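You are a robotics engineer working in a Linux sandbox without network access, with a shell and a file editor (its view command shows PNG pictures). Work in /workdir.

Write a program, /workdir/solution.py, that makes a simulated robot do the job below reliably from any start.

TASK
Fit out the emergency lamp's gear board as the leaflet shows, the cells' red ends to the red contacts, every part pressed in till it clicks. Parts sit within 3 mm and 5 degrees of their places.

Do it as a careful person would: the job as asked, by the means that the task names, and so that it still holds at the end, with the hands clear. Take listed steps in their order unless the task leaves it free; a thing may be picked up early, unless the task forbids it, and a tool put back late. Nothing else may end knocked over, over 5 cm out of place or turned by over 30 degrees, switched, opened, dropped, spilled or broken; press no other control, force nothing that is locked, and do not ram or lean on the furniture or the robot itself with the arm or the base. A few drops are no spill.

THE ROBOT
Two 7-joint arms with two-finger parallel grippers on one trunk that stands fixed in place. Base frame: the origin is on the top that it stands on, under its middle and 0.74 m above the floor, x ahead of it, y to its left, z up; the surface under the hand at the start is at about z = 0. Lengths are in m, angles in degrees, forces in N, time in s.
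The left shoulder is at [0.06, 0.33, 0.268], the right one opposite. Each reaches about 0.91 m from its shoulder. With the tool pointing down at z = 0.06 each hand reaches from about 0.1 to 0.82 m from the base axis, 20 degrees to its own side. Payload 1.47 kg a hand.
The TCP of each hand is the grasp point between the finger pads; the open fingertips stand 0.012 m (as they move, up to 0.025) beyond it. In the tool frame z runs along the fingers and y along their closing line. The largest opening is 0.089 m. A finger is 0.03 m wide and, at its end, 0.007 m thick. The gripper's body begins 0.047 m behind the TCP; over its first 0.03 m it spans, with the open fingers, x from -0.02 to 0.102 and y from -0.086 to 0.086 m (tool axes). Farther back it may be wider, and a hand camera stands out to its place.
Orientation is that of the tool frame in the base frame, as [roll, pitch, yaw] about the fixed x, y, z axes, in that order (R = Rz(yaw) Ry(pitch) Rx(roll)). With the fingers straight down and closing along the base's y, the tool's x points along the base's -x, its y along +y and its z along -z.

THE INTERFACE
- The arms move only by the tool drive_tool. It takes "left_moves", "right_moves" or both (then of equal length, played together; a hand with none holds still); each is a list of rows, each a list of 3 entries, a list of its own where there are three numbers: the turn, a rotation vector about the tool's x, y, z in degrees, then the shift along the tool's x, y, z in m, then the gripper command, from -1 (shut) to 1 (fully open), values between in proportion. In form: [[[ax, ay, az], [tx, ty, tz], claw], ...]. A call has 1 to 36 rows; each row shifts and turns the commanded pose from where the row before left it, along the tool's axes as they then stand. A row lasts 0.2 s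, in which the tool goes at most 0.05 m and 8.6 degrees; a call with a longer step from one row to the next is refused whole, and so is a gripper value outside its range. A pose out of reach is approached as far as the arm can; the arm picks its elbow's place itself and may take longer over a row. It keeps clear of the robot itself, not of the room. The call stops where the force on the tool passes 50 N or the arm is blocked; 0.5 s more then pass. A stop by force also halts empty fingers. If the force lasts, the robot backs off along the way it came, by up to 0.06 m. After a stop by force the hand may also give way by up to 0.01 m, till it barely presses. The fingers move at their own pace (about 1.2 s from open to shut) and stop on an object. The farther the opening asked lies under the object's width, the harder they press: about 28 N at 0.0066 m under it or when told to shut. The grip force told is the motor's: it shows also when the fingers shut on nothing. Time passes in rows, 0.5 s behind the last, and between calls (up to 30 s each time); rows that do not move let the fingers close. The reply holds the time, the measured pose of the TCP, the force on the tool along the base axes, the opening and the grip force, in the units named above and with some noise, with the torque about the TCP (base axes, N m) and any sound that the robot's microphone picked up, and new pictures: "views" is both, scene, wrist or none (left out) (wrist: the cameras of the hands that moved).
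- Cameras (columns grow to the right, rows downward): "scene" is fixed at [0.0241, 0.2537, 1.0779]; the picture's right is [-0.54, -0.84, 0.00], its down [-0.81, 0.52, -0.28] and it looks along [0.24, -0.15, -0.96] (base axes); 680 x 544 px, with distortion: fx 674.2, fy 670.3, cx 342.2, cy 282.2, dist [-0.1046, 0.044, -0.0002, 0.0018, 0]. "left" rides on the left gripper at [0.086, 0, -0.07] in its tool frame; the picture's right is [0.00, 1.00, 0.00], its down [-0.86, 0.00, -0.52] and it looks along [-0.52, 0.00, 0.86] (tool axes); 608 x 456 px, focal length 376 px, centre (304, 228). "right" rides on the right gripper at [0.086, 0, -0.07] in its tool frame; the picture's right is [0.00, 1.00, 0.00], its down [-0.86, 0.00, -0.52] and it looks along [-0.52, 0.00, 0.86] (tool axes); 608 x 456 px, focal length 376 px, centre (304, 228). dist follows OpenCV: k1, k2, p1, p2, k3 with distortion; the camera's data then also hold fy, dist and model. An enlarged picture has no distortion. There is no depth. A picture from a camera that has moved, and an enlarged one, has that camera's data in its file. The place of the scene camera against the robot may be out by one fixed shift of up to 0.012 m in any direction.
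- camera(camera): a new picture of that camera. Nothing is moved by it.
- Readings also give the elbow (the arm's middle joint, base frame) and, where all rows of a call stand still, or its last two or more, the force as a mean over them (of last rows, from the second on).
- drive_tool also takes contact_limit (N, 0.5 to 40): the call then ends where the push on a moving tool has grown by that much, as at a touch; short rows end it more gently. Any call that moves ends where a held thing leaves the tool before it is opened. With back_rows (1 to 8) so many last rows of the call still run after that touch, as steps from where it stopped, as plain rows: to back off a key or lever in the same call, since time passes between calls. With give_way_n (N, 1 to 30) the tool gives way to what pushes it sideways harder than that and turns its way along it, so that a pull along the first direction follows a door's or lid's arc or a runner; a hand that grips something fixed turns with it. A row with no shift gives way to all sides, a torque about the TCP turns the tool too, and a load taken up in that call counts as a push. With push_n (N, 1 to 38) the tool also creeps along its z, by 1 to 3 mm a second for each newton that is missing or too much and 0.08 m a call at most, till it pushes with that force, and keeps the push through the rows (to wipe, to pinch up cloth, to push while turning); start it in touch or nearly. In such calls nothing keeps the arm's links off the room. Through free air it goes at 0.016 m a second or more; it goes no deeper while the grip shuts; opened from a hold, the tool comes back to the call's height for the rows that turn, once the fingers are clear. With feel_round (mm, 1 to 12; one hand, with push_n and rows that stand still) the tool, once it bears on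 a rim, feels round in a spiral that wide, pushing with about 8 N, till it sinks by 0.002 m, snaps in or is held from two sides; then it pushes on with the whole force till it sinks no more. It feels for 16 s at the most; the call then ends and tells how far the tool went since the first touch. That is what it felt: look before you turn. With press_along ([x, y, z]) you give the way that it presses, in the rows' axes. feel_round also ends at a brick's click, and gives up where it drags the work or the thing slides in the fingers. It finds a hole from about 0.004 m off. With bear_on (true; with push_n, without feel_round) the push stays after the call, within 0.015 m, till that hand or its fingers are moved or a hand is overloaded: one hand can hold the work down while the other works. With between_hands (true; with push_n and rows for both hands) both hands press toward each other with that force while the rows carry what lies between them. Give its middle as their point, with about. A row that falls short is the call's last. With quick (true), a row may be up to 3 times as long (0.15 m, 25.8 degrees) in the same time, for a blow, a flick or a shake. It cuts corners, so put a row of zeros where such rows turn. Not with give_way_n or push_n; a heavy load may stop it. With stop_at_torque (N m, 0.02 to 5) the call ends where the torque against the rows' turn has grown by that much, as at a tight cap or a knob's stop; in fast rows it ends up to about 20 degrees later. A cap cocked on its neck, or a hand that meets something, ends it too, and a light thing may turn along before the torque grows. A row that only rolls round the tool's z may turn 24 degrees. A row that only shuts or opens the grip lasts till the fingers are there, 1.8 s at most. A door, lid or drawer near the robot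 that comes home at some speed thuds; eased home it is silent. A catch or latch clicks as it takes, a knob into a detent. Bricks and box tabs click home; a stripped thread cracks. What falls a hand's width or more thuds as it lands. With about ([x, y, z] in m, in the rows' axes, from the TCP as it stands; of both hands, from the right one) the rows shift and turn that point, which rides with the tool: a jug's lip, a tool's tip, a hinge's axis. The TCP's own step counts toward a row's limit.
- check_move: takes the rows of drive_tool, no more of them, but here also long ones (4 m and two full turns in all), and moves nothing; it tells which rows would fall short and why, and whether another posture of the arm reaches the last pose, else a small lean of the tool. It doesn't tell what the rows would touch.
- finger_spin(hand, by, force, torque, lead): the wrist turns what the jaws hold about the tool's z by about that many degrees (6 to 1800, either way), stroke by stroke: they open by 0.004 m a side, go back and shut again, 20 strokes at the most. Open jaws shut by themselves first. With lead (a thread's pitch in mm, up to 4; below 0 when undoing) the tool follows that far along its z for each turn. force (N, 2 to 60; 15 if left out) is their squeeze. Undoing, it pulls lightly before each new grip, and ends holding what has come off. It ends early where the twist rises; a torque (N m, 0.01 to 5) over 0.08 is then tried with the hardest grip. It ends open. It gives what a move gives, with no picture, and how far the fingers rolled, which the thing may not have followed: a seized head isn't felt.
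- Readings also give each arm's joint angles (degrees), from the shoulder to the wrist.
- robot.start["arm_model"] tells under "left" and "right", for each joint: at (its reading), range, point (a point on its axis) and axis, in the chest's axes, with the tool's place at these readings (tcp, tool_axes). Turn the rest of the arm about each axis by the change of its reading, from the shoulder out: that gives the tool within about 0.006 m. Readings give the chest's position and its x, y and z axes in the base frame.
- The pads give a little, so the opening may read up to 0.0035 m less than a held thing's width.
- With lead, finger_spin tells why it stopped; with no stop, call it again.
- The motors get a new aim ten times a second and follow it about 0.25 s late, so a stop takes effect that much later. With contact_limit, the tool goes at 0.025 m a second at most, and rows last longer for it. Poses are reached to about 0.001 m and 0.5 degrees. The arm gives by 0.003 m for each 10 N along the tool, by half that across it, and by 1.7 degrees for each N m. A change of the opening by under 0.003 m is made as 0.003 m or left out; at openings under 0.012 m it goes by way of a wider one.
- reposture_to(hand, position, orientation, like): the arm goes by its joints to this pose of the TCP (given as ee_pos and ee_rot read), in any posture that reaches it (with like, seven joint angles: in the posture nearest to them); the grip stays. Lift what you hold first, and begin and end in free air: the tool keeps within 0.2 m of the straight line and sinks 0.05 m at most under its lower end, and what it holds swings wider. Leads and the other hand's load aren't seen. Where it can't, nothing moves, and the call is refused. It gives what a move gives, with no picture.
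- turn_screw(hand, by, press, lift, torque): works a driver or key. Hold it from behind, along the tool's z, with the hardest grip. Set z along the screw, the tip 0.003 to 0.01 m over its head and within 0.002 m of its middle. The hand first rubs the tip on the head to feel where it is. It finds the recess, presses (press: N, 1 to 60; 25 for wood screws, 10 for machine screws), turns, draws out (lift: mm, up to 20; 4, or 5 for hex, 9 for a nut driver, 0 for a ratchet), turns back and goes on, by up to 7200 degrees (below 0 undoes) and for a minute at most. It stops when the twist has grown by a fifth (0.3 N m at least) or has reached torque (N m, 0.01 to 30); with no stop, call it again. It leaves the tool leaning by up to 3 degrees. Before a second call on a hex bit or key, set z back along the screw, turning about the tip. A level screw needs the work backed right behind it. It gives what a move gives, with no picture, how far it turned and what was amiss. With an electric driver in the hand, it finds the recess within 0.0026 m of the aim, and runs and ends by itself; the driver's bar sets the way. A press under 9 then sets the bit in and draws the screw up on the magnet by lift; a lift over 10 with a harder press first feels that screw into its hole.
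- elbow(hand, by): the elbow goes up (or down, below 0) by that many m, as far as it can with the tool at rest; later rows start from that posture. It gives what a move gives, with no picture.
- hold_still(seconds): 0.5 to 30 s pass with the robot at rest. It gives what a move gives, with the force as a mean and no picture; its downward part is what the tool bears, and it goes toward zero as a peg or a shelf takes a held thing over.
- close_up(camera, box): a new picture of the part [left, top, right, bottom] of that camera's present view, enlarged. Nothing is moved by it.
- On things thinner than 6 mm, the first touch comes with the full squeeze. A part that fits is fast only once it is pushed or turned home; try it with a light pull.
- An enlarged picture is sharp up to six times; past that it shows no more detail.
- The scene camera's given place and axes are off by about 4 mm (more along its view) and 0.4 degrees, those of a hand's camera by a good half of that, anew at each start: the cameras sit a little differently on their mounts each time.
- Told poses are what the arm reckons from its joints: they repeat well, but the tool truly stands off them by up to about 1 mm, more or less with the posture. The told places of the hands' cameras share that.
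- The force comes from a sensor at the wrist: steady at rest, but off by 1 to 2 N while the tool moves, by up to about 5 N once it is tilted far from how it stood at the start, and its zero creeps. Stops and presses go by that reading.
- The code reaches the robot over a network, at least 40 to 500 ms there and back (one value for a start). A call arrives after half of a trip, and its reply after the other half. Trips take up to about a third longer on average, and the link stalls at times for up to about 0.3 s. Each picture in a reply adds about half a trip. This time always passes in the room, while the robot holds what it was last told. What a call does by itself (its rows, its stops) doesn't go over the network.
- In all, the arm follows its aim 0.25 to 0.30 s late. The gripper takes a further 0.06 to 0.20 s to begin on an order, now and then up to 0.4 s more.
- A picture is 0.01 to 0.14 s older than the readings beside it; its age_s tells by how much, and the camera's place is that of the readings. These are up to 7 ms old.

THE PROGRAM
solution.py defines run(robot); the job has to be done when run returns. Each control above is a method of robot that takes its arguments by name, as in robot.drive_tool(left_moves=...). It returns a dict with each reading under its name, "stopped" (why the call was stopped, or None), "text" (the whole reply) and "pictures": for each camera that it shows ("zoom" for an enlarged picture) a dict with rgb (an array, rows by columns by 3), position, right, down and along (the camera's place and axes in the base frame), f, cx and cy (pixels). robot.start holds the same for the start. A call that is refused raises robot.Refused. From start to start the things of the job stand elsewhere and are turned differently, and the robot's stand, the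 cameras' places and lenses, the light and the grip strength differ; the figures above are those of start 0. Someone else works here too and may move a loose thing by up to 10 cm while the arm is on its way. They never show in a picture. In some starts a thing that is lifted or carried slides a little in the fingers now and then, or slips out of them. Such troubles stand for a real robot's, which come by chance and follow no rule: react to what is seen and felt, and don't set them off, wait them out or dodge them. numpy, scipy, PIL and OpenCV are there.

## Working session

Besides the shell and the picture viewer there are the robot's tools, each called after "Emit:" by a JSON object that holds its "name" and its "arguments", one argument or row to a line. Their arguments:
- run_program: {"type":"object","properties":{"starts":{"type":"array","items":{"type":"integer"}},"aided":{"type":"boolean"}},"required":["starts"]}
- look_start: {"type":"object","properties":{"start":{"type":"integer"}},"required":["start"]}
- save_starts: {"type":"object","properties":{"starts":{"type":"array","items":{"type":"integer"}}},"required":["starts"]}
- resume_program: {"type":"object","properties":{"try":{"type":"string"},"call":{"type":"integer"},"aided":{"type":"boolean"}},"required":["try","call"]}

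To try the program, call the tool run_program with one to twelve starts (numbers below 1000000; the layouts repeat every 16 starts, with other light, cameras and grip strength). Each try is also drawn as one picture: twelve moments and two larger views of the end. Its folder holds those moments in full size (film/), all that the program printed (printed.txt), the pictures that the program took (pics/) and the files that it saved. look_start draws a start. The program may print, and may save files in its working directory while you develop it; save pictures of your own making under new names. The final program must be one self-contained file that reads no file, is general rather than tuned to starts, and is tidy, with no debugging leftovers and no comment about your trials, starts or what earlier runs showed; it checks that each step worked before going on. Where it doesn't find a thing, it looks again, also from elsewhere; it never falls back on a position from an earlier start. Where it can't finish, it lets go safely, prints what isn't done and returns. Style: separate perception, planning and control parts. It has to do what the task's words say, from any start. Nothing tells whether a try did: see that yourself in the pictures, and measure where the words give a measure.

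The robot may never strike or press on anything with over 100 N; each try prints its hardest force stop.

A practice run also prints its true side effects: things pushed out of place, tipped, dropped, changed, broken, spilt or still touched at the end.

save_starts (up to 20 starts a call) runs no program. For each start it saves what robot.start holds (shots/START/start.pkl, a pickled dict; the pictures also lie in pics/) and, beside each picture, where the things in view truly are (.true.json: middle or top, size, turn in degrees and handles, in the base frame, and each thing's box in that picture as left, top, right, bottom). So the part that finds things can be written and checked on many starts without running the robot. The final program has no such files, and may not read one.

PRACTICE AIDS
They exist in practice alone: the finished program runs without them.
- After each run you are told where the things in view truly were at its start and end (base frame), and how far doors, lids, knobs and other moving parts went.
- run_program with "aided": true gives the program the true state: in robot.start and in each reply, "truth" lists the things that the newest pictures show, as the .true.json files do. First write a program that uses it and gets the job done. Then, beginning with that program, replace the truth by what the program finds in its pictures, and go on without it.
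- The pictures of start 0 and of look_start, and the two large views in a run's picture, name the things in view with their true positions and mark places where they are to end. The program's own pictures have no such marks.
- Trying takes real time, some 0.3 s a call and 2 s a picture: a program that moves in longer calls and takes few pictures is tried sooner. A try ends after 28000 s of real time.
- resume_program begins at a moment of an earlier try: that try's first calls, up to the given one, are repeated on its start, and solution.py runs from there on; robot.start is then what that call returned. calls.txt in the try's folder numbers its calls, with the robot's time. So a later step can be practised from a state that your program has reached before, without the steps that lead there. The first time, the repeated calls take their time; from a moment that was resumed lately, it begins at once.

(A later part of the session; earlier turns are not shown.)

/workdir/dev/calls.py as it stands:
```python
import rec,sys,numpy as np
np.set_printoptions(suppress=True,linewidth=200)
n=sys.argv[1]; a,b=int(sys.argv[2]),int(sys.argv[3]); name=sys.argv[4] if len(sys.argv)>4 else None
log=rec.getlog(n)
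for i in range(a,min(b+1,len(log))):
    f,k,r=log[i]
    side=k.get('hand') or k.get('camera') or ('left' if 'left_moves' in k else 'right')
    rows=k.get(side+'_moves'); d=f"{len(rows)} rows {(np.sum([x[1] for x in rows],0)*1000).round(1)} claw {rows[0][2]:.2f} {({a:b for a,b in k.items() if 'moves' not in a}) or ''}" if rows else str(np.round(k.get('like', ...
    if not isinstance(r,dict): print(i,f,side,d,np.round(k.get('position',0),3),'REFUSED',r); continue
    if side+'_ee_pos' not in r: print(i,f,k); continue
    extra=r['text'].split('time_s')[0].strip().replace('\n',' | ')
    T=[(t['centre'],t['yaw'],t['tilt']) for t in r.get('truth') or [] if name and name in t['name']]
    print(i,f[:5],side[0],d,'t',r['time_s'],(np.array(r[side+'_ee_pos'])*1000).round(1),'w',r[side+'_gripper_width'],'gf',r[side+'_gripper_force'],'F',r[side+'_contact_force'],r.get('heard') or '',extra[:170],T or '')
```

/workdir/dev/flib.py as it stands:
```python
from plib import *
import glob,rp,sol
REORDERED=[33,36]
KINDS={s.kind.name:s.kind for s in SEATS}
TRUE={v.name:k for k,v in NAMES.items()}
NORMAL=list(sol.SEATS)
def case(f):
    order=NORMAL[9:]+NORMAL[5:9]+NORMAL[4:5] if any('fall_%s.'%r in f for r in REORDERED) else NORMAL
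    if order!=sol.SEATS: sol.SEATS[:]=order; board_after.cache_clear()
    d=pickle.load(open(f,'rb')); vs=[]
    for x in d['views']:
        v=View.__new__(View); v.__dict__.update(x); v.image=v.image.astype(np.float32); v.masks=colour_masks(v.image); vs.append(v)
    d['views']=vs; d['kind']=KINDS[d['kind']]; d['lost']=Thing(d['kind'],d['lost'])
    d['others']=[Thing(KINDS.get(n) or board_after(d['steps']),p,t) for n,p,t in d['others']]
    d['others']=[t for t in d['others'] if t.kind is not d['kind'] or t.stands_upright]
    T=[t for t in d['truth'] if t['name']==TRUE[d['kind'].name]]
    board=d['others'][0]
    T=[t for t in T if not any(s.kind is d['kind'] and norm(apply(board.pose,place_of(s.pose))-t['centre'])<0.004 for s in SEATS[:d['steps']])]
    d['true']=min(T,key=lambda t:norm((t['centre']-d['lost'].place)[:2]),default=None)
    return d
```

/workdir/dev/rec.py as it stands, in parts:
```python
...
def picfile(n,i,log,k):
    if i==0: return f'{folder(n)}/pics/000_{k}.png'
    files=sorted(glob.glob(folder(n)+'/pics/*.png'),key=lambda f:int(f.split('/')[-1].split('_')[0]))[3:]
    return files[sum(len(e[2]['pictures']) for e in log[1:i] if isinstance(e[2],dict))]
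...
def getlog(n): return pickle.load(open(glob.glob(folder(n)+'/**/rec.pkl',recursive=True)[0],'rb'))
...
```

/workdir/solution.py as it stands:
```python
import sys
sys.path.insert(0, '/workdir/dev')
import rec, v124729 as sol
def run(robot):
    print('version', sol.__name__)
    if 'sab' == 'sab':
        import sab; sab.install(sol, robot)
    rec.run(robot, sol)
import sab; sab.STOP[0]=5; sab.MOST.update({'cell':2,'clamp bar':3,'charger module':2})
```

```bash
cd /workdir/dev; python calls.py 40.83 392 420 "clamp bar" | cut -c1-260; python calls.py 40.83 448 454 "clamp bar" | cut -c1-360; grep -n -A12 "SAB" ../runs/040_start81/notes.txt | tail -40 | cut -c1-150; python - <<'EOF'
import rec
log=rec.getlog('40.83')
for i,(f,k,r) in enumerate(log):
    if isinstance(r,dict) and r.get('heard') and i>280: print(i,f,r['heard'])
EOF
```

```text
392 drive l 1 rows [0. 0. 0.] claw -1.00 {'views': 'wrist'} t 709.4 [ 310.4 -139.6   93.2] w 0.0159 gf 27.8 F [0.1, 0.1, -0.4]   [([0.311, -0.139, 0.07], 116.0, 179)]
393 drive l 1 rows [-0.2  0.3 -2.4] claw -1.00  t 710.6 [ 310.3 -139.2   95.5] w 0.0159 gf 27.7 F [0.0, 0.1, -0.5]   [([0.311, -0.139, 0.072], 116.0, 179)]
394 drive l 4 rows [ 0.1  0.  18.7] claw -1.00 {'contact_limit': 4} t 712.1 [ 310.3 -139.    76.3] w 0.0159 gf 27.9 F [0.2, -0.1, -0.5]   [([0.311, -0.139, 0.053], 116.0, 179)]
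395 close_up {'camera': 'left', 'box': [9, 14, 598, 456]}
396 drive l 1 rows [0.1 0.4 3. ] claw -1.00 {'contact_limit': 6} t 713.4 [ 310.3 -139.2   74.1] w 0.0159 gf 28.1 F [0.3, -0.1, -0.3]   [([0.311, -0.139, 0.051], 116.0, 179)]
397 drive l 7 rows [ 0.   0.  12.5] claw -1.00 {'contact_limit': 4} t 715.8 [ 310.4 -139.    62.3] w 0.0159 gf 27.9 F [-0.1, -0.3, 0.2]   [([0.311, -0.139, 0.039], 116.0, 179)]
398 drive l 1 rows [ 0. -0.  0.] claw -0.53  t 716.9 [ 310.4 -139.    62.2] w 0.0213 gf 0.0 F [0.0, -0.1, -0.4]   [([0.311, -0.139, 0.038], 115.0, 179)]
399 drive l 2 rows [ -0.1  -0.1 -30.8] claw -0.53  t 718.0 [ 310.3 -138.2   92.8] w 0.0208 gf 0.2 F [0.2, 0.0, -0.6]   [([0.311, -0.139, 0.038], 115.0, 179)]
400 repos l [ 59.  21.   3. 113.  -1.  46. -91.] t 718.9 [ 310.4 -138.3   92.5] w 0.0208 gf 0.0 F [0.0, 0.1, -0.8]   [([0.311, -0.139, 0.038], 115.0, 179)]
401 drive l 1 rows [-0.  0.  0.] claw -1.00  t 720.2 [ 310.4 -138.3   92.5] w 0.0 gf 22.2 F [0.1, 0.0, -0.6]   [([0.311, -0.139, 0.038], 115.0, 179)]
402 drive l 1 rows [-0.  0.  0.] claw -1.00 {'views': 'wrist'} t 721.1 [ 310.4 -138.3   92.5] w 0.0 gf 22.2 F [0.0, 0.1, -0.7]   [([0.311, -0.139, 0.038], 115.0, 179)]
403 drive l 1 rows [-0.1  0.2 11.3] claw -1.00  t 722.3 [ 310.4 -138.6   81.3] w 0.0 gf 22.2 F [0.4, 0.2, -0.1]   [([0.311, -0.139, 0.038], 115.0, 179)]
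404 drive l 5 rows [-0.  0. 17.] claw -1.00 {'contact_limit': 3} t 724.1 [ 310.5 -139.    67.5] w 0.0 gf 21.7 F [-0.2, 0.4, 0.4]   [([0.311, -0.139, 0.038], 115.0, 180)]
405 drive l 2 rows [-0.  0.  0.] claw -1.00  t 725.2 [ 310.6 -139.    67.5] w 0.0 gf 22.3 F [0.0, 0.2, -0.1]   [([0.311, -0.139, 0.038], 115.0, 180)]
406 drive l 3 rows [-0.  0.  3.] claw -1.00  t 726.5 [ 310.8 -139.3   67.4] w 0.0 gf 21.8 F [-1.2, 0.8, 4.3]   [([0.311, -0.139, 0.038], 115.0, 180)]
407 drive l 3 rows [0.2 1.4 3. ] claw -1.00  t 727.8 [ 310.7 -139.3   67.3] w 0.0 gf 22.2 F [-0.4, 1.9, 8.6]   [([0.311, -0.139, 0.038], 115.0, 180)]
408 drive l 3 rows [-0.   1.5  3. ] claw -1.00  t 729.1 [ 310.7 -139.3   67.2] w 0.0 gf 21.7 F [-0.9, 2.2, 13.4]   [([0.311, -0.139, 0.038], 115.0, 180)]
409 drive l 3 rows [0.  1.6 3. ] claw -1.00  t 730.4 [ 310.7 -139.2   67.2] w 0.0 gf 22.1 F [-1.3, 2.1, 17.8]   [([0.311, -0.139, 0.038], 115.0, 180)]
410 drive l 3 rows [0.1 1.7 3. ] claw -1.00  t 731.6 [ 310.6 -139.1   67.2] w 0.0 gf 21.7 F [-0.2, 0.4, 21.2]   [([0.311, -0.139, 0.038], 115.0, 180)]
411 drive l 3 rows [0.1 1.3 3. ] claw -1.00  t 732.9 [ 310.6 -139.    67.2] w 0.0 gf 22.0 F [-0.8, 0.3, 25.4]   [([0.311, -0.139, 0.038], 115.0, 180)]
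412 drive l 3 rows [0.2 1.3 3. ] claw -1.00  t 734.2 [ 310.5 -138.9   67.1] w 0.0 gf 22.1 F [-0.9, 2.2, 30.3]   [([0.311, -0.139, 0.038], 115.0, 180)]
413 drive l 3 rows [0.  1.6 3. ] claw -1.00  t 735.5 [ 310.5 -138.9   67.1] w 0.0 gf 22.0 F [-1.0, 1.6, 32.9]   [([0.311, -0.139, 0.038], 115.0, 180)]
414 drive l 3 rows [0.1 1.5 3. ] claw -1.00  t 736.8 [ 310.4 -138.7   67.1] w 0.0 gf 22.1 F [-0.2, 0.5, 36.0]   [([0.311, -0.139, 0.038], 115.0, 180)]
415 drive l 3 rows [0.1 1.3 3. ] claw -1.00  t 738.0 [ 310.4 -138.7   67.1] w 0.0 gf 21.9 F [0.0, 1.7, 40.6]   [([0.311, -0.139, 0.038], 115.0, 180)]
416 drive l 2 rows [ -0.6 -13.2 -29.6] claw -1.00  t 739.1 [ 310.2 -138.5   67.3] w 0.0 gf 22.4 F [0.5, 0.2, 0.8]   [([0.311, -0.139, 0.038], 115.0, 180)]
417 drive l 2 rows [  0.   -0.  -35.2] claw -1.00  t 740.4 [ 311.2 -138.6  102.4] w 0.0 gf 22.2 F [0.2, 0.1, -0.3]   [([0.311, -0.139, 0.038], 115.0, 180)]
418 drive l 1 rows [0. 0. 0.] claw -1.00 {'views': 'wrist'} t 741.5 [ 311.1 -138.6  102.3] w 0.0 gf 22.2 F [-0.1, 0.0, -0.6]   [([0.311, -0.139, 0.038], 115.0, 180)]
419 repos l [ 58.  21.   4. 113.  -2.  46. -91.] t 742.7 [ 311.  -138.9   92. ] w 0.0 gf 22.8 F [0.0, 0.1, -0.4]   [([0.311, -0.139, 0.038], 115.0, 180)]
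420 drive l 1 rows [0. 0. 0.] claw -1.00 {'views': 'wrist'} t 743.6 [ 311.1 -139.1   92.4] w 0.0 gf 22.3 F [-0.1, 0.0, -0.5]   [([0.311, -0.139, 0.038], 115.0, 180)]
448 drive l 3 rows [-0.1  1.5  3. ] claw -1.00  t 779.2 [ 310.8 -139.3   67. ] w 0.0 gf 21.6 F [-1.1, 1.7, 30.6]   [([0.311, -0.139, 0.038], 115.0, 180)]
449 drive l 3 rows [0.  1.6 3. ] claw -1.00  t 780.5 [ 310.8 -139.3   67. ] w 0.0 gf 22.0 F [-1.6, 2.4, 35.0]   [([0.311, -0.139, 0.038], 115.0, 180)]
450 drive l 3 rows [0.1 1.8 3. ] claw -1.00  t 781.7 [ 310.7 -139.1   67. ] w 0.0 gf 22.1 F [-0.9, 1.3, 38.3]   [([0.311, -0.139, 0.038], 115.0, 180)]
451 drive l 3 rows [0.  1.5 3. ] claw -1.00  t 783.0 [ 310.7 -139.    67. ] w 0.0 gf 22.4 F [-1.1, 1.0, 42.4]   [([0.311, -0.139, 0.038], 115.0, 180)]
452 drive l 2 rows [ -0.1 -14.  -29.8] claw -1.00  t 784.2 [ 311.3 -138.9   67.2] w 0.0 gf 22.3 F [-0.1, 0.1, -0.4]   [([0.311, -0.139, 0.038], 115.0, 180)]
453 drive l 3 rows [ 0. -0.  0.] claw -1.00  t 785.5 [ 311.4 -138.9   67.2] w 0.0 gf 22.1 F [0.1, -0.1, 0.0]   [([0.311, -0.139, 0.038], 115.0, 180)]
454 drive l 2 rows [  0.   -0.3 -25.1] claw -1.00  t 786.6 [ 310.6 -138.6   92.8] w 0.0 gf 22.2 F [-0.2, -0.4, -0.7]   [([0.311, -0.139, 0.038], 115.0, 180)]
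10-   35 fallen -0.43 0.28 -0.54
11-   35 found cell [121.  69.  78.] None
12-   35 plan left [413. 409.  12.] [ 30. -14. -41. 153. -15.  38.  56.] 3.5
13-   39 pick left [416.3 406.7   9.1] -126 0 0.88 lean 0 cost 1.9 True
14-   43 refit 0.99 [ 0.1 -0.3 -0.  -0.   0.1  0. ]
15:   51 SAB dropped cell [165.  41.  91.]
16-Setback with the cell: it slipped out of the fingers.
17-   51 at 
18-   59 fallen 1.04 0.99 1.05
19-   59 found cell [138.  48.  91.] (array([149. ,  24.8,  31.8]), 21, np.float64(0.99))
20-   59 plan right [149.  25.  32.] [ 67.   1.   8. 138.   0.  51.   1.] 6.2
21-   70 calibration 1.3 [-1.1 -0.4 -1.3 -0.6 -0.4 -0.   0.  -0.2 -0.  -0.2  0.7 -0. ]
22-   70 mount [-2.7 -1.  -3.1 -0.2 -0.1 -0. ]
23-   73 pick right [149.   24.8  31.8] 75 21 0.5 lean 0 cost 6.2 False
24-   77 refit 0.95 [-0.1 -0.4 -0.7 -0.  -0.4 -0.2]
25-   86 plan right [300.  -1.   9.] [ 80.  -3. -27. 145.  -2.  38.  -5.] 2.8
26-   89 pick right [299.8  -0.9   8.6] 60 1 0.91 lean 0 cost 3.0 True
27-   93 refit 0.99 [ 0.1  0.1 -0.1  0.  -0.2 -0. ]
--
39:   135 SAB dropped cell [214.  67.  70.]
40-Setback with the cell: it slipped out of the fingers.
41-   135 at 
42-   145 fallen 0.94 0.98 0.92
43-   145 found cell [193.  58.  70.] (array([234.4,  71.5,  18.3]), 16, np.float64(0.98))
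44-   145 plan left [234.  71.  18.] [ 40.  -6.   6. 146.  13.  52.  32.] 3.9
45-   150 pick left [234.4  71.5  18.3] 175 16 0.98 lean 0 cost 3.9 True
46-   154 refit 0.95 [-0.3 -0.5 -1.3  0.2 -0.   0.1]
47:   161 SAB dropped cell [182.   5.  72.]
48-Setback with the cell: it slipped out of the fingers.
49-   161 at 
50-   170 fallen 0.98 0.97 1.0
51-   170 found cell [188.  11.  72.] (array([195.8,  18.3,  31.6]), 15, np.float64(0.97))
52-   170 plan left [196.  18.  32.] [  -2.   66.   86.  113.  -47.  101. -136.] 8.9
53-   174 pick left [195.8  18.3  31.6] 116 15 0.97 lean 45 cost 8.9 True
54-   178 refit 0.97 [-0.1  0.1 -0.8 -0.  -0.1  0. ]
55-   187 refit 0.99 [ 0.6  0.  -0.1 -0.  -0.1  0.1]
56-   190 refit 0.97 [-0.   0.  -0.  -0.  -0.2  0.1]
57-   190 board 0.96 [ 0.1  0.  -0.  -0.  -0.   0. ]
58-   192 touch [ 4.  -0.5 -4.2  0.2  0.5 -0.3] [-1.   0.4  3.6]
59-   201 top 4.5
282 drive_tool snap
588 drive_tool snap
```

```bash
cd /workdir/dev; python - <<'EOF'
import rec, cv2, numpy as np
log=rec.getlog('40.83')
ims=[]
for i in (293,329,387,395):
    f=rec.picfile('40.83',i,log,'zoom'); print(f); ims.append(cv2.imread(f))
cv2.imwrite('../pics/a.png',np.vstack([np.hstack(ims[:2]),np.hstack(ims[2:])]))
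for i in (293,329,354,387,395):
    for j in range(i,i-4,-1):
        T=[(t['centre'],t['yaw'],t['tilt']) for t in log[j][2].get('truth') or [] if 'clamp' in t['name']]
        if T: print(j,T); break
EOF
```

```text
/workdir/runs/040_start83/pics/337_zoom.png
/workdir/runs/040_start83/pics/376_zoom.png
/workdir/runs/040_start83/pics/437_zoom.png
/workdir/runs/040_start83/pics/445_zoom.png
293 [([0.333, 0.254, 0.005], -86.0, 0)]
329 [([0.303, -0.038, 0.021], -42.0, 16)]
354 [([0.315, -0.003, 0.019], -65.0, 13)]
387 [([0.244, -0.041, 0.022], 143.0, 180)]
395 [([0.311, -0.139, 0.053], 116.0, 179)]
```

View /workdir/pics/a.png

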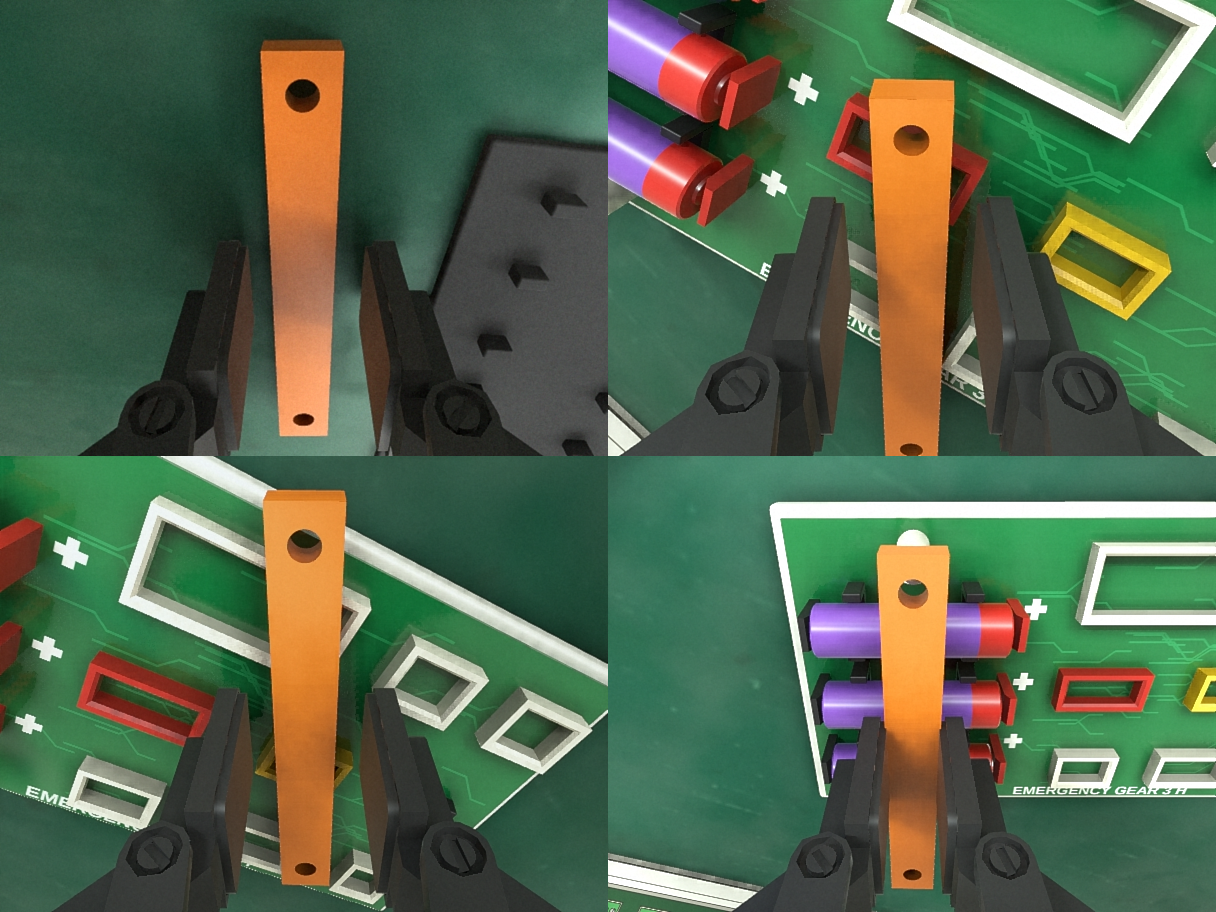

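```bash
cd /workdir; grep -l "has not clicked" runs/*/notes.txt runs/*/printed.txt 2>/dev/null; echo; for f in runs/0{2[0-9],3[0-9]}_start*/notes.txt; do grep -A12 "held thing left" $f | grep -m3 " found " | sed "s#^#${f:5:12} #" | sed 's/array//; s/np.float64//' | cut -c1-130; done
```

```text
runs/040_start83/notes.txt
runs/023_start4/printed.txt
runs/040_start83/printed.txt

027_start16/    82 found cell [197. 360.  36.] (([202. , 360.8,  14. ]), 10, (1.0))
032_start15/    114 found cell [400. 150.  78.] (([427.4, 189.4,   9.1]), 28, (1.0))
032_start15/    318 found relay [295. 212.  79.] (([295.2, 212. ,  27.3]), 0, (0.99))
032_start21/    38 found cell [ 215. -131.   72.] (([ 216.6, -131.2,   31.3]), 52, (0.97))
032_start21/    59 found cell [392. -75.  72.] (([407.5, -94.2,   9.1]), 32, (0.99))
032_start29/    35 found cell [368. 342.  80.] None
033_start40/    471 found relay [300. -39.  72.] (([272.4, -43.2,  21.3]), 90, (0.95))
033_start59/    69 found button cap [195.  47.  80.] (([135.5,  86.7,   8.4]), 2, (1.0))
033_start59/    671 found button cap [299. -25.  54.] (([299.2, -24.5,   9. ]), 2, (1.0))
036_start59/    473 found relay [122.  19.  56.] (([121.6,  19.1,  27.1]), 0, (1.0))
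037_start48/    118 found cell [463. 426.  34.] (([463.3, 425.5,   8.6]), 7, (0.99))
037_start49/    115 found cell [369. 204.  92.] (([375.9, 212.4,   9.2]), 5, (1.0))
037_start53/    79 found cell [420.  22.  79.] (([412.6,  17.4,   8.5]), 2, (0.99))
038_start65/    154 found clamp bar [196.  46.  70.] (([211.4,  38.4,  32.4]), 88, (0.96))
038_start65/    180 found clamp bar [450. 449.   8.] (([450. , 449.1,   9.4]), 89, (0.99))
038_start72/    37 found cell [ 90. 112.  77.] (([ 87.6, 111.3,   8.9]), 4, (0.99))
```

```bash
cd /workdir; cat src/40_robot.py | sed -n 1,75p; cat dev/t31.py; for d in runs/038_start* runs/040_start*; do r=${d:6:2}; s=${d##*start}; for f in $d/fall_*.pkl; do [ -f $f ] && [ $r$s != 3865 ] && cp $f data/fall_$r.${s}_${f##*fall_}; done; done; ls data | grep -c fall_40
```

```text
# =============================================================================
# Planning: the arms, the room, and the ways through it
# =============================================================================

SIDES = ("left", "right")
POINTING_DOWN = turn("x", np.pi)
UPPER_ARM = np.array([0.0525, 0.0, 0.293])
FOREARM = np.array([-0.0775, 0.0, 0.3425])
WRIST = np.array([-0.076, 0.0, 0.2473])

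# Capsules round the right arm's links as (link, one end, other end, radius); link 7 is the tool.
LINK_CAPSULES = [
    (0, (0, 0, -0.268), (0, 0, -0.06), 0.048),
    (0, (0.014, 0, -0.22), (0.014, 0, -0.22), 0.054),
    (0, (0.014, 0, -0.187), (0.014, 0, -0.187), 0.060),
    (0, (0.008, 0, -0.14), (0.008, 0, -0.14), 0.052),
    (1, (0, -0.008, 0), (0, 0.03, 0), 0.058),
    (2, (0, 0.075, 0), (0, 0.075, 0.09), 0.048),
    (2, (0, 0.06, 0.11), (0, 0, 0.16), 0.046),
    (3, (0, 0, 0.19), (0.0525, 0, 0.293), 0.048),
    (4, (0, -0.07, 0), (-0.0775, -0.06, 0.07), 0.047),
    (4, (-0.0775, -0.03, 0.08), (-0.0775, 0, 0.16), 0.044),
    (5, (0, -0.01, -0.15), (0, -0.07, -0.09), 0.040),
    (5, (0, -0.07, -0.05), (0, -0.06, 0), 0.040),
    (6, (0, -0.02, 0), (-0.076, 0, 0), 0.042),
    (6, (-0.076, 0, -0.02), (-0.076, 0, 0.08), 0.044),
    (7, (0, -0.012, -0.115), (0, 0.012, -0.115), 0.042),
    (7, (0, -0.025, -0.075), (0, 0.025, -0.075), 0.028),
    (7, (0.045, 0, -0.10), (0.086, 0, -0.075), 0.021),
]
TRUNK_CAPSULES = [
    ((0, 0, 0.0), (0, 0, 0.035), 0.054),
    ((0.048, 0.015, 0.068), (-0.11, 0.015, 0.068), 0.020),
    ((0.048, -0.015, 0.068), (-0.11, -0.015, 0.068), 0.020),
    ((0, 0, 0.08), (-0.20, 0, 0.80), 0.028),
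]
TRUNK_BALLS = np.vstack([capsule_balls(*capsule) for capsule in TRUNK_CAPSULES])
HAND_BALLS = np.vstack([capsule_balls(*capsule) for link, *capsule in LINK_CAPSULES if link == 7])
FOOT_COLLAR = turned(14, 0, [(36, 131), (85, 131)], facets=48)  # the widest part of an arm's foot
FINGER_WIDTH = 31 * MM


def tip_reach(opening):
    """How far the fingertips stand beyond the TCP; they swing forward as they shut."""
    return np.sqrt(0.055 ** 2 - (opening / 2 - 0.009) ** 2) - 0.030


def finger_solids(opening):
    """The fingers in the tool frame: plate, backing, knuckle and link of each."""
    tip, inner = tip_reach(opening) / MM, opening / 2 / MM
    return [block(0, side * (inner + (near + far) / 2), width, far - near, tip - top, tip - bottom)
            for side in (-1, 1)
            for width, near, far, bottom, top in ((31, 0, 7, 0, 38), (17, 7, 13, 8, 38), (29, 2, 19, 38, 70),
                                                  (18, 19, 48, 48, 85))]


def finger_balls(opening):
    tip, inner = tip_reach(opening), opening / 2
    return np.array([[0, side * (inner + out), tip - up, radius] for side in (-1, 1)
                     for out, up, radius in ((0.003, 0.014, 0.016), (0.008, 0.038, 0.017), (0.020, 0.068, 0.023))])


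def hand_pose(position, heading, lean=0.0):
    """A tool pointing down, its camera on the heading's side; a positive lean lifts the camera."""
    return shift(*position) @ turn("z", heading) @ POINTING_DOWN @ turn("y", lean)


class Chain:
    """Kinematics and outline of one arm. The left arm mirrors the right one."""

    def __init__(self, side, start):
        model = start["arm_model"][side]
        self.mirror = np.sign(model["axis"][0][2])
        self.signs = np.array([self.mirror, 1] * 3 + [self.mirror])
        self.shoulder = np.add(model["point"][0], start["chest position"])
"""graspability of the recorded fallen parts"""
import os; os.environ['OMP_NUM_THREADS']='1'; os.environ['OPENBLAS_NUM_THREADS']='1'
from flib import *
from multiprocessing import Pool
cv2.setNumThreads(1); sol.note=lambda *a: None
class R:
    def __init__(s,n): s.start=pickle.load(open(f'/workdir/shots/{n}/start.pkl','rb'))
def setup(steps,others):
    job=Job(R(27)); P=job.planner; b=job.bench
    b.steps_done=steps; b.leaflet=LEAFLET.moved(shift(0.52)); b.board=others[0]; b.loose=list(others[1:])
    b.bare=(b.board.distance(MAP.reshape(-1,3)+[0,0,0.005])>0).reshape(MAP.shape[:2])&(MAP[...,0]<0.5)&(abs(MAP[...,1])<0.45)&(MAP[...,0]>0.1)
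    for a in job.arms: a.joints=P.parked[a]; a.pose=a.chain.tool(a.joints)
    b.walls=np.array([0.725,0.6]); return job
def found(f):
    c=f.replace('fall_','found_'); d=case(f)
    if not os.path.exists(c):
        r=FallenSearch(d['views'],d['lost'],d['others'],sol.SEATS[d['steps']:]).best(); pickle.dump(r and (r.pose,r.trust),open(c,'wb'))
    r=pickle.load(open(c,'rb')); return d, r and Thing(d['kind'],*r)
def one(f):
    d,t=found(f)
    if not t: return 0,f[19:-4]+' not found'
    job=setup(d['steps'],d['others']); job.bench.loose=[x for x in job.bench.loose if not x.overlaps(t)]+[t]
    if job.bench.lies_in(sol.SEATS[d['steps']],t): return 0,f[19:-4]+' in seat'
    t0=time.time(); tr=TransferSearch(job.planner,sol.SEATS[d['steps']]).best([t],True)
    s=f[19:-4]+' '+desc(t)+f' board {(apply(inverse(job.bench.board.pose),t.place)*1000).round()} {time.time()-t0:.0f}s '
    return (0,s+f'{tr.arm.side} seat {tr.to_seat} open {(tr.opening-tr.grasp.width)/MM:.0f} lean {tr.grasp.lean/DEG:.0f} cost {tr.cost:.1f}') if tr else (1,s+'NONE')
if __name__=='__main__':
    fs=sorted(sum([glob.glob('/workdir/data/fall_'+a+'*') for a in sys.argv[1:] if a!='-v'],[]))
    Rs=Pool(2).map(one,fs,4)
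    for b,s in Rs:
        if b or '-v' in sys.argv: print(s)
    print(sum(r[0] for r in Rs),'of',len(Rs))
71
```

```bash
cd /workdir && ls src dev && wc -l src/* && cat build.sh && cat src/60_job.py
```

```text
dev:
__pycache__
_a.py
_e.py
_t.py
a.py
arm_ov.py
boardfit.py
cal_board.py
cal_parts.py
cal_parts2.py
calib.py
calls.py
cols.py
e1.py
e2.py
ed.py
fit0.py
flib.py
g10.py
g11.py
g12.py
g2.py
g3.py
g4.py
g5.py
g6.py
g7.py
g8.py
g9.py
grab.py
grabf.py
guard.py
he.py
lint.py
mkcase.py
mont.py
ortho.py
plib.py
rec.py
rect.py
resume.py
rp.py
sab.py
sab026.py
show.py
sol.py
t1.py
t10.py
t11.py
t12.py
t13.py
t14.py
t15.py
t16.py
t17.py
t18.py
t19.py
t2.py
t20.py
t21.py
t22.py
t23.py
t24.py
t25.py
t26.py
t27.py
t28.py
t29.py
t3.py
t30.py
t31.py
t32.py
t4.py
t5.py
t6.py
t7.py
t8.py
t9.py
truths.py
v010907.py
v013144.py
v021343.py
v032418.py
v055422.py
v071328.py
v071933.py
v075202.py
v092438.py
v102451.py
v113306.py
v113321.py
v123555.py
v124729.py
vexp.py
vlib.py
vprobe.py
wb.py
xlib.py

src:
10_geometry.py
20_product.py
30_perception.py
33_fallen.py
35_bench.py
40_robot.py
45_planner.py
50_control.py
60_job.py
   195 src/10_geometry.py
   193 src/20_product.py
   503 src/30_perception.py
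   140 src/33_fallen.py
   215 src/35_bench.py
   149 src/40_robot.py
   452 src/45_planner.py
   199 src/50_control.py
   402 src/60_job.py
  2448 total
#!/bin/bash
# ./build.sh: dev/sol.py only; dev: recording wrapper as solution.py; final: stripped single file
cd /workdir; cat src/*.py > dev/sol.py
cat >> dev/sol.py <<'EOT'

NOTE = None
def note(*a): print("  ", len(NOTE.log) - 1 if NOTE else "", *a, file=getattr(NOTE, "__dict__", {}).get("notes"), flush=True)
def diff(a, b): return (pose_step(inverse(a) @ b) / leeway(1, 1, 1, 1)).round(1)
EOT
if [ "$1" == "final" ]; then cat src/*.py | grep -v '^ *note(' > solution.py; fi
if [ "$1" == "dev" ] || [ "$1" == "sab" ]; then
V=dev/v$(date +%H%M%S).py; cp dev/sol.py $V
cat > solution.py <<EOT
import sys
sys.path.insert(0, '/workdir/dev')
import rec, $(basename $V .py) as sol
def run(robot):
    print('version', sol.__name__)
    if '$1' == 'sab':
        import sab; sab.install(sol, robot)
    rec.run(robot, sol)
EOT
fi
# =============================================================================
# The job
# =============================================================================

TRIES_PER_STEP = 20
VIEWS_PER_SEARCH, SEARCHES_PER_STEP = 20, 5
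MOST_PRESSES = 3
HOVER = 6 * MM  # over the height at which a part may first meet the board
AIM_OFFSETS = np.array([0, 0, 1.5, -1.5]) * MM  # along the pads, where a held part's place is least sure
WIGGLE_RADII = np.array([1.8, 2.6, 3.4]) * MM
FIRM_PUSH, GENTLE_PUSH = 40, 12  # newtons

# A picture that shows too little to be worked out is met like any other setback.
SETBACKS = (Setback, ValueError, IndexError, cv2.error)


class Job:
    """Works through the leaflet's steps, trying a step afresh whenever something goes wrong in it."""

    def __init__(self, robot):
        self.arms = [Arm(robot, side) for side in SIDES]
        self.bench = Bench([np.zeros(3)] + [arm.chain.shoulder for arm in self.arms])
        self.planner = Planner(self.bench, self.arms, robot.start["pictures"]["scene"]["position"])
        self.active = self.arms[0]  # the arm that moved last
        self.in_seat = False        # the present step's part lies in its seat
        self.may_detour = True      # it has not been set down for a better grasp yet
        self.lost = None            # it may lie anyhow near this pose
        self.clicks_before = 0
        self.silent_presses = 0
        self.vain_searches = 0

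    @property
    def clicked(self):
        return sum(arm.clicks for arm in self.arms) > self.clicks_before

    def run(self):
        for arm in self.arms:
            self.bench.take_in(arm.first_view(), self.planner.robot_balls(arm))
        for number, seat in enumerate(SEATS, 1):
            if not self.do_step(seat):
                print("Not done:", ", ".join(left.kind.name for left in SEATS[number - 1:]))
                break
            print(f"{number}. The {seat.kind.name} is home.")
        self.withdraw()

    def withdraw(self):
        """Sets down what is still held and takes the hands away."""
        for _ in range(3):
            try:
                self.free_hands()
                self.park(self.active)
                return
            except SETBACKS as setback:
                print(f"Setback in withdrawing: {setback}.")

    def do_step(self, seat):
        self.in_seat, self.may_detour, self.lost = False, True, None
        self.silent_presses = self.vain_searches = 0
        self.clicks_before = sum(arm.clicks for arm in self.arms)
        for _ in range(TRIES_PER_STEP):
            try:
                self.free_hands()
                self.find_board()
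                if not self.in_seat:
                    self.bring(seat)
                if self.in_seat:
                    self.press_home(seat)
                    self.bench.note_step_done()
                    return True
            except SETBACKS as setback:
                print(f"Setback with the {seat.kind.name}: {setback}.")
                note("at", "" if isinstance(setback, Setback) else __import__("traceback").format_exc())
                if isinstance(setback, Dropped):
                    self.lose(setback.thing)
            if self.vain_searches >= SEARCHES_PER_STEP:
                break
        return False

    def lose(self, thing):
        """Notes that the present step's part may lie anyhow near where it last was."""
        self.bench.give_up(thing)
        self.lost, self.in_seat, self.may_detour = thing, False, True

    # ----- getting about and looking -----

    def travel(self, arm, joints):
        """Lifts the hand clear and takes the arm to a posture, by another route if one fails."""
        arm.rise()
        for routes_left in (2, 1, 0):
            try:
                if joint_travel(arm.joints, joints) > 0.5 * DEG:
                    arm.travel(self.planner.route(arm, joints))
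                return
            except NoWay:
                note("no way")
                if not routes_left:
                    raise

    def park(self, arm):
        if arm.at_work:
            self.travel(arm, self.planner.parked[arm])
            arm.at_work = False

    def go(self, arm, joints):
        self.park(self.planner.other(arm))
        self.active, arm.at_work = arm, True
        self.travel(arm, joints)

    def look(self, arm, busy_with=()):
        view = arm.look()
        self.bench.take_in(view, self.planner.robot_balls(arm), busy_with)
        return view

    def board(self):
        """The board, as the last view has shown it."""
        if not self.bench.board:
            raise Setback("the board has moved")
        return self.bench.board

    def search(self, found, interest=1.0):
        """Looks where the bench has been seen least, till something is found. Tells whether it was."""
        for _ in range(VIEWS_PER_SEARCH):
            choice = not found() and self.planner.search_view(self.bench.worth_searching() * interest)
            if not choice:
                break
            arm, joints = choice
            self.go(arm, joints)
            arm.set_opening(FULL_OPENING)
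            self.look(arm)
            note("search", arm.side, [(t.kind.name[:4], round(float(t.trust), 1)) for t in self.bench.loose if t.kind is SEATS[self.bench.steps_done].kind])
        self.vain_searches += not found()
        return bool(found())

    def find_board(self):
        if not self.bench.leaflet_seen and self.bench.steps_done == 0:
            self.search(lambda: self.bench.leaflet_seen, nearness([0.45, 0, 0], [0.1, 0.35, 1]))
        if not self.search(lambda: self.bench.board, nearness([0.28, 0, 0], 0.25)):
            raise Setback("the board is nowhere to be seen")

    def calibrate(self, arm):
        """Finds how the arm's camera truly sits, by looking at the board from three sides."""
        if arm.calibrated:
            return
        sightings = []
        for joints in self.planner.views_round(arm, self.bench.board.place, 0.26):
            self.go(arm, joints)
            arm.set_opening(FULL_OPENING)
            view = self.look(arm)
            sightings.append((view, self.board()))
        if len(sightings) == 3:
            result = calibrated(sightings)
            if not result:
                raise Setback("the views of the board don't agree")
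            arm.mount, self.bench.board = result
            note("mount", diff(CAMERA_MOUNT, arm.mount))
        arm.calibrated = True

    # ----- fetching a part -----

    def bring(self, seat):
        """Takes a part to its seat, or to where it can be grasped better."""
        fallen = self.lost and self.find_fallen()
        if fallen and self.bench.lies_in(seat, fallen) and self.silent_presses < MOST_PRESSES:
            self.bench.remove(fallen)
            self.in_seat = True
            return
        transfer = self.line_up(seat, fallen)
        self.pick_up(transfer)
        self.go(transfer.arm, transfer.over_goal)
        if transfer.to_seat:
            self.put_in(transfer.arm, seat)
        else:
            self.set_down(transfer.arm, transfer.goal)
            self.may_detour = False

    def find_fallen(self, again=False):
        """Gives the lost part or None, looking from several sides; once more if it lies far from where it was lost."""
        lost, target = self.lost, self.lost.place * [1, 1, 0] + [0, 0, 0.02]
        self.bench.remove(lost)
        rounds = {arm: self.planner.views_round(arm, target, 0.22) for arm in self.arms}
        arm = max(self.arms, key=lambda arm: len(rounds[arm]) + 0.5 * (arm is self.active))
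        self.calibrate(arm)
        views = []
        for joints in rounds[arm]:
            self.go(arm, joints)
            arm.set_opening(FULL_OPENING)
            views.append(self.look(arm, [lost]))
        self.board()
        self.lost = None
        fallen = self.bench.take_in_fallen(views, lost) if views else None
        if fallen and norm((fallen.place - target)[:2]) > 60 * MM and not again:
            self.lost = fallen
            return self.find_fallen(again=True)
        note("found", lost.kind.name, (lost.place / MM).round(), fallen and ((fallen.place / MM).round(1), round(tilt_of(fallen.pose) / DEG), round(fallen.trust, 2)))
        return fallen

    def find_part(self, kind):
        """Searches the bench till a part of this kind is known; failing that, picks a place for a closer look."""
        if not self.search(lambda: self.bench.parts(kind) and self.bench.board):
            missing, self.bench.missing = self.bench.missing, None
            if not missing and self.bench.board:
                missing = Thing(kind, self.bench.board.pose @ shift(self.planner.random.choice([-0.06, 0.06])))
            if missing:
                self.lose(replace(missing, kind=kind))
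                self.bench.missing = None
            raise Setback("it is nowhere to be seen")

    def line_up(self, seat, fallen):
        """Goes over a part and plans anew by what shows there, till a hand is over its grasp.

        The hand goes at once for a part that several views have shown, as they have a fallen one.
        """
        earlier = list(self.bench.loose)
        for looks in range(6):
            self.find_part(seat.kind)
            things = [fallen] if fallen else self.bench.parts(seat.kind)
            transfer = TransferSearch(self.planner, seat).best(things, self.may_detour)
            if not transfer:
                for thing in things:
                    self.bench.give_up(thing)
                raise Setback("no grasp reaches it")
            arm, thing = transfer.arm, transfer.grasp.thing
            if thing not in earlier and arm.is_near(transfer.entry) and arm.is_in(transfer.over_part):
                return transfer
            note("plan", arm.side, (thing.place / MM).round(), (transfer.over_part / DEG).round(), round(transfer.cost, 1))
            self.calibrate(arm)
            self.go(arm, transfer.over_part)
            arm.set_opening(transfer.opening)
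            if fallen or thing not in earlier and looks >= 3:
                return transfer
            earlier, expected = list(self.bench.loose), replace(thing)
            self.look(arm)
            if not any(other not in earlier and other.overlaps(thing) for other in self.bench.parts(seat.kind)):
                note("not there", round(expected.trust, 2))
                missed_before = seat.kind in self.bench.astray
                self.bench.give_up(thing)
                if expected.trust < 0.6:
                    self.bench.mirages.append(expected)
                if missed_before and not self.bench.parts(seat.kind):
                    self.lost = thing
                    raise Setback("it is not where it seemed to be")
        raise Setback("it can't be made out")

    def pick_up(self, transfer):
        arm, grasp, thing = transfer.arm, transfer.grasp, transfer.grasp.thing
        note("pick", arm.side, (thing.place / MM).round(1), round(heading_of(thing.pose) / DEG), round(tilt_of(thing.pose) / DEG), round(thing.trust, 2), "lean", round(grasp.lean / DEG), "cost", round(transfer.cost, 1), transfer.to_seat)
        arm.move(at_carry_height(transfer.entry, transfer.opening))
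        arm.set_opening(transfer.opening)
        self.planner.failed_grasps.append(grasp.pose)
        if not thing.stands_upright:
            self.lost = thing
        seen = self.grip(transfer)
        self.planner.failed_grasps.pop()
        self.bench.remove(thing)
        self.lost = None
        arm.load = replace(seen, pose=between_pads(inverse(arm.pose) @ seen.pose, inverse(grasp.hold)))
        arm.rise()

    def grip(self, transfer):
        """Goes down round the part and shuts the fingers on it. Gives the part as it was seen between them."""
        arm, grasp, thing = transfer.arm, transfer.grasp, transfer.grasp.thing
        arm.slide_to(transfer.entry, grasp.pose)
        seen = part_in(arm.look_closely(thing.corners), thing, self.bench.things_besides(thing))
        offset = (seen.place - thing.place) @ arm.pose[:3, :3]
        least_trust = 0.2 if thing.stands_upright else 0.45  # in the hand's shadow its edges may be faint
        if seen.trust < least_trust or (np.abs(offset) > np.array([6, 3, 4]) * MM).any():
            raise Setback("it is not between the fingers")
        arm.set_opening(SHUT)
        if not -4 * MM < arm.width - grasp.width < 1.5 * MM:
            width = arm.width
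            arm.set_opening(transfer.opening)
            raise Setback(f"the fingers closed to {width / MM:.1f} mm, not to {grasp.width / MM:.1f} mm")
        return seen

    def set_down(self, arm, goal):
        arm.move(goal @ inverse(arm.load.pose), stride=3 * MM, contact=3)
        thing = arm.let_go()
        self.bench.give_up(thing)
        if thing.kind is CLAMP_BAR and tilt_of(thing.pose) > 45 * DEG:
            arm.tip_over()
        arm.set_opening(min(arm.width + 10 * MM, FULL_OPENING))
        arm.rise()
        self.look(arm)
        there = [part for part in self.bench.parts(thing.kind) if norm(part.place - thing.place) < 30 * MM]
        if not any(part.stands_upright for part in there):
            self.lost = thing

    def free_hands(self):
        """Sets a part that is still in the fingers down on bare table."""
        arm = self.active
        if arm.load:
            goal, joints = self.planner.resting_place(arm)
            self.go(arm, joints)
            self.set_down(arm, goal)

    # ----- putting it in -----

    def seated(self, seat):
        """The part as it is to sit."""
        return Thing(seat.kind, self.board().pose @ seat.pose)

    def tool_at_seat(self, arm, seat):
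        return upright_over(self.seated(seat).pose, arm.held) @ inverse(arm.load.pose)

    def put_in(self, arm, seat):
        """Lowers the held part till its seat guides it, and lets go of it there."""
        for offset in AIM_OFFSETS:
            self.hold_over(arm, seat)
            target = self.sight_seat(arm, seat)
            if self.lower_in(arm, seat, shift(*offset * target[:3, 0] * [1, 1, 0]) @ target):
                arm.let_go()
                self.in_seat, self.silent_presses = True, 0
                return
            arm.rise()
        raise Setback("it doesn't go into its seat")

    def lower_in(self, arm, seat, target):
        """Goes down toward the target, with ever wider wiggles where the part catches. Tells whether it is in."""
        kind = seat.kind
        arm.move(raised(target, kind.lead_in + HOVER / 2), contact=6)
        arm.move(raised(target, kind.let_go_at), stride=2 * MM, contact=4)
        note("touch", diff(target, arm.pose), arm.force)
        if arm.height_over(target) > kind.lead_in + 4 * MM:
            self.lost = self.seated(seat)
            raise Setback("something lies in its way")
        for radius in WIGGLE_RADII:
            caught_at = arm.height_over(target)
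            if self.clicked or not kind.guided_from < caught_at < kind.lead_in + 1.5 * MM:
                break
            arm.wiggle(radius)
            note("wiggled", diff(target, arm.pose), arm.force)
            if kind.guided_from < arm.height_over(target) < caught_at - 1 * MM:
                arm.move(raised(arm.aim, kind.let_go_at - arm.height_over(target)), stride=1 * MM, contact=4)
                note("on", diff(target, arm.pose), arm.force)
        return self.clicked or arm.height_over(target) <= kind.guided_from

    def hold_over(self, arm, seat):
        """Brings the held part over its seat, by what a view of both shows."""
        for _ in range(3):
            arm.load = load_in(self.look(arm, [arm.held]), arm.load)
            target = raised(self.tool_at_seat(arm, seat), seat.kind.let_go_at)
            joints = self.planner.posture_over(arm, target)
            if arm.is_near(target) and arm.is_in(joints):
                break
            self.go(arm, joints)
        arm.move(at_carry_height(target, arm.width, arm.load))

    def sight_seat(self, arm, seat):
        """Takes a close view of the held part from just over its seat. Gives the tool's pose that has it home."""
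        corners = seat.kind.shape.corners
        arm.move(raised(self.tool_at_seat(arm, seat), seat.kind.lead_in + HOVER), stride=5 * MM, contact=4)
        surroundings = apply(self.seated(seat).pose, corners + np.sign(corners) * [12 * MM, 12 * MM, 0])
        view = arm.look_closely(np.r_[apply(arm.held.pose, corners), surroundings])
        arm.load = load_in(view, arm.load)
        board = fit([view], self.bench.board, leeway(1, 0.3, 0.15, 0.3), 2 * MM, [arm.held])
        note("board", round(board.trust, 2), diff(self.bench.board.pose, board.pose))
        if board.trust < 0.5:
            self.bench.lose_board()
            raise Setback("the board has moved")
        self.bench.board = board
        return self.tool_at_seat(arm, seat)

    def press_home(self, seat):
        """Presses the part with the shut fingertips till it clicks."""
        before = self.seated(seat)
        top = apply(before.pose, [0, 0, seat.kind.shape.size[2] / 2])
        arm, tool, joints = self.planner.press_posture(self.active, top)
        self.go(arm, joints)
        arm.set_opening(SHUT)
        self.look(arm, [before])
        drift = self.seated(seat).place - before.place
        if norm(drift) > 12 * MM:
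            raise Setback("the board has moved")
        tool = shift(*drift) @ tool
        arm.move(raised(tool, 14 * MM))
        arm.move(raised(tool, -3 * MM), stride=4 * MM, contact=3)
        height = arm.height_over(tool)
        note("top", round(height / MM, 1))
        if -2 * MM < height < seat.kind.guided_from + 2 * MM:
            arm.press(GENTLE_PUSH if self.clicked else FIRM_PUSH, height + 4 * MM)
        self.check_home(arm, seat, arm.height_over(tool))

    def check_home(self, arm, seat, height):
        """Judges a press by the click, by the height at which the fingertips ended, and by a look at the part."""
        arm.rise(10 * MM)
        view = self.look(arm, [self.seated(seat)])
        seated = self.seated(seat)
        seen = fit([view], seated, leeway(1, 0.5, 1, 2), 2 * MM, [self.bench.board])
        note("check", round(seen.trust, 2), diff(seated.pose, seen.pose), round(height / MM, 1), self.clicked)
        in_place = seen.trust > 0.6 and norm(seen.place - seated.place) < 2 * MM
        if self.clicked and (in_place or abs(height) < 2.5 * MM):
            return
        self.silent_presses += 1
        if not in_place or self.silent_presses >= MOST_PRESSES and abs(height) > 1 * MM:
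            self.lose(seated)
            raise Setback("it is not in its seat")
        if self.silent_presses < MOST_PRESSES:
            raise Setback("it has not clicked")


def run(robot):
    Job(robot).run()
```

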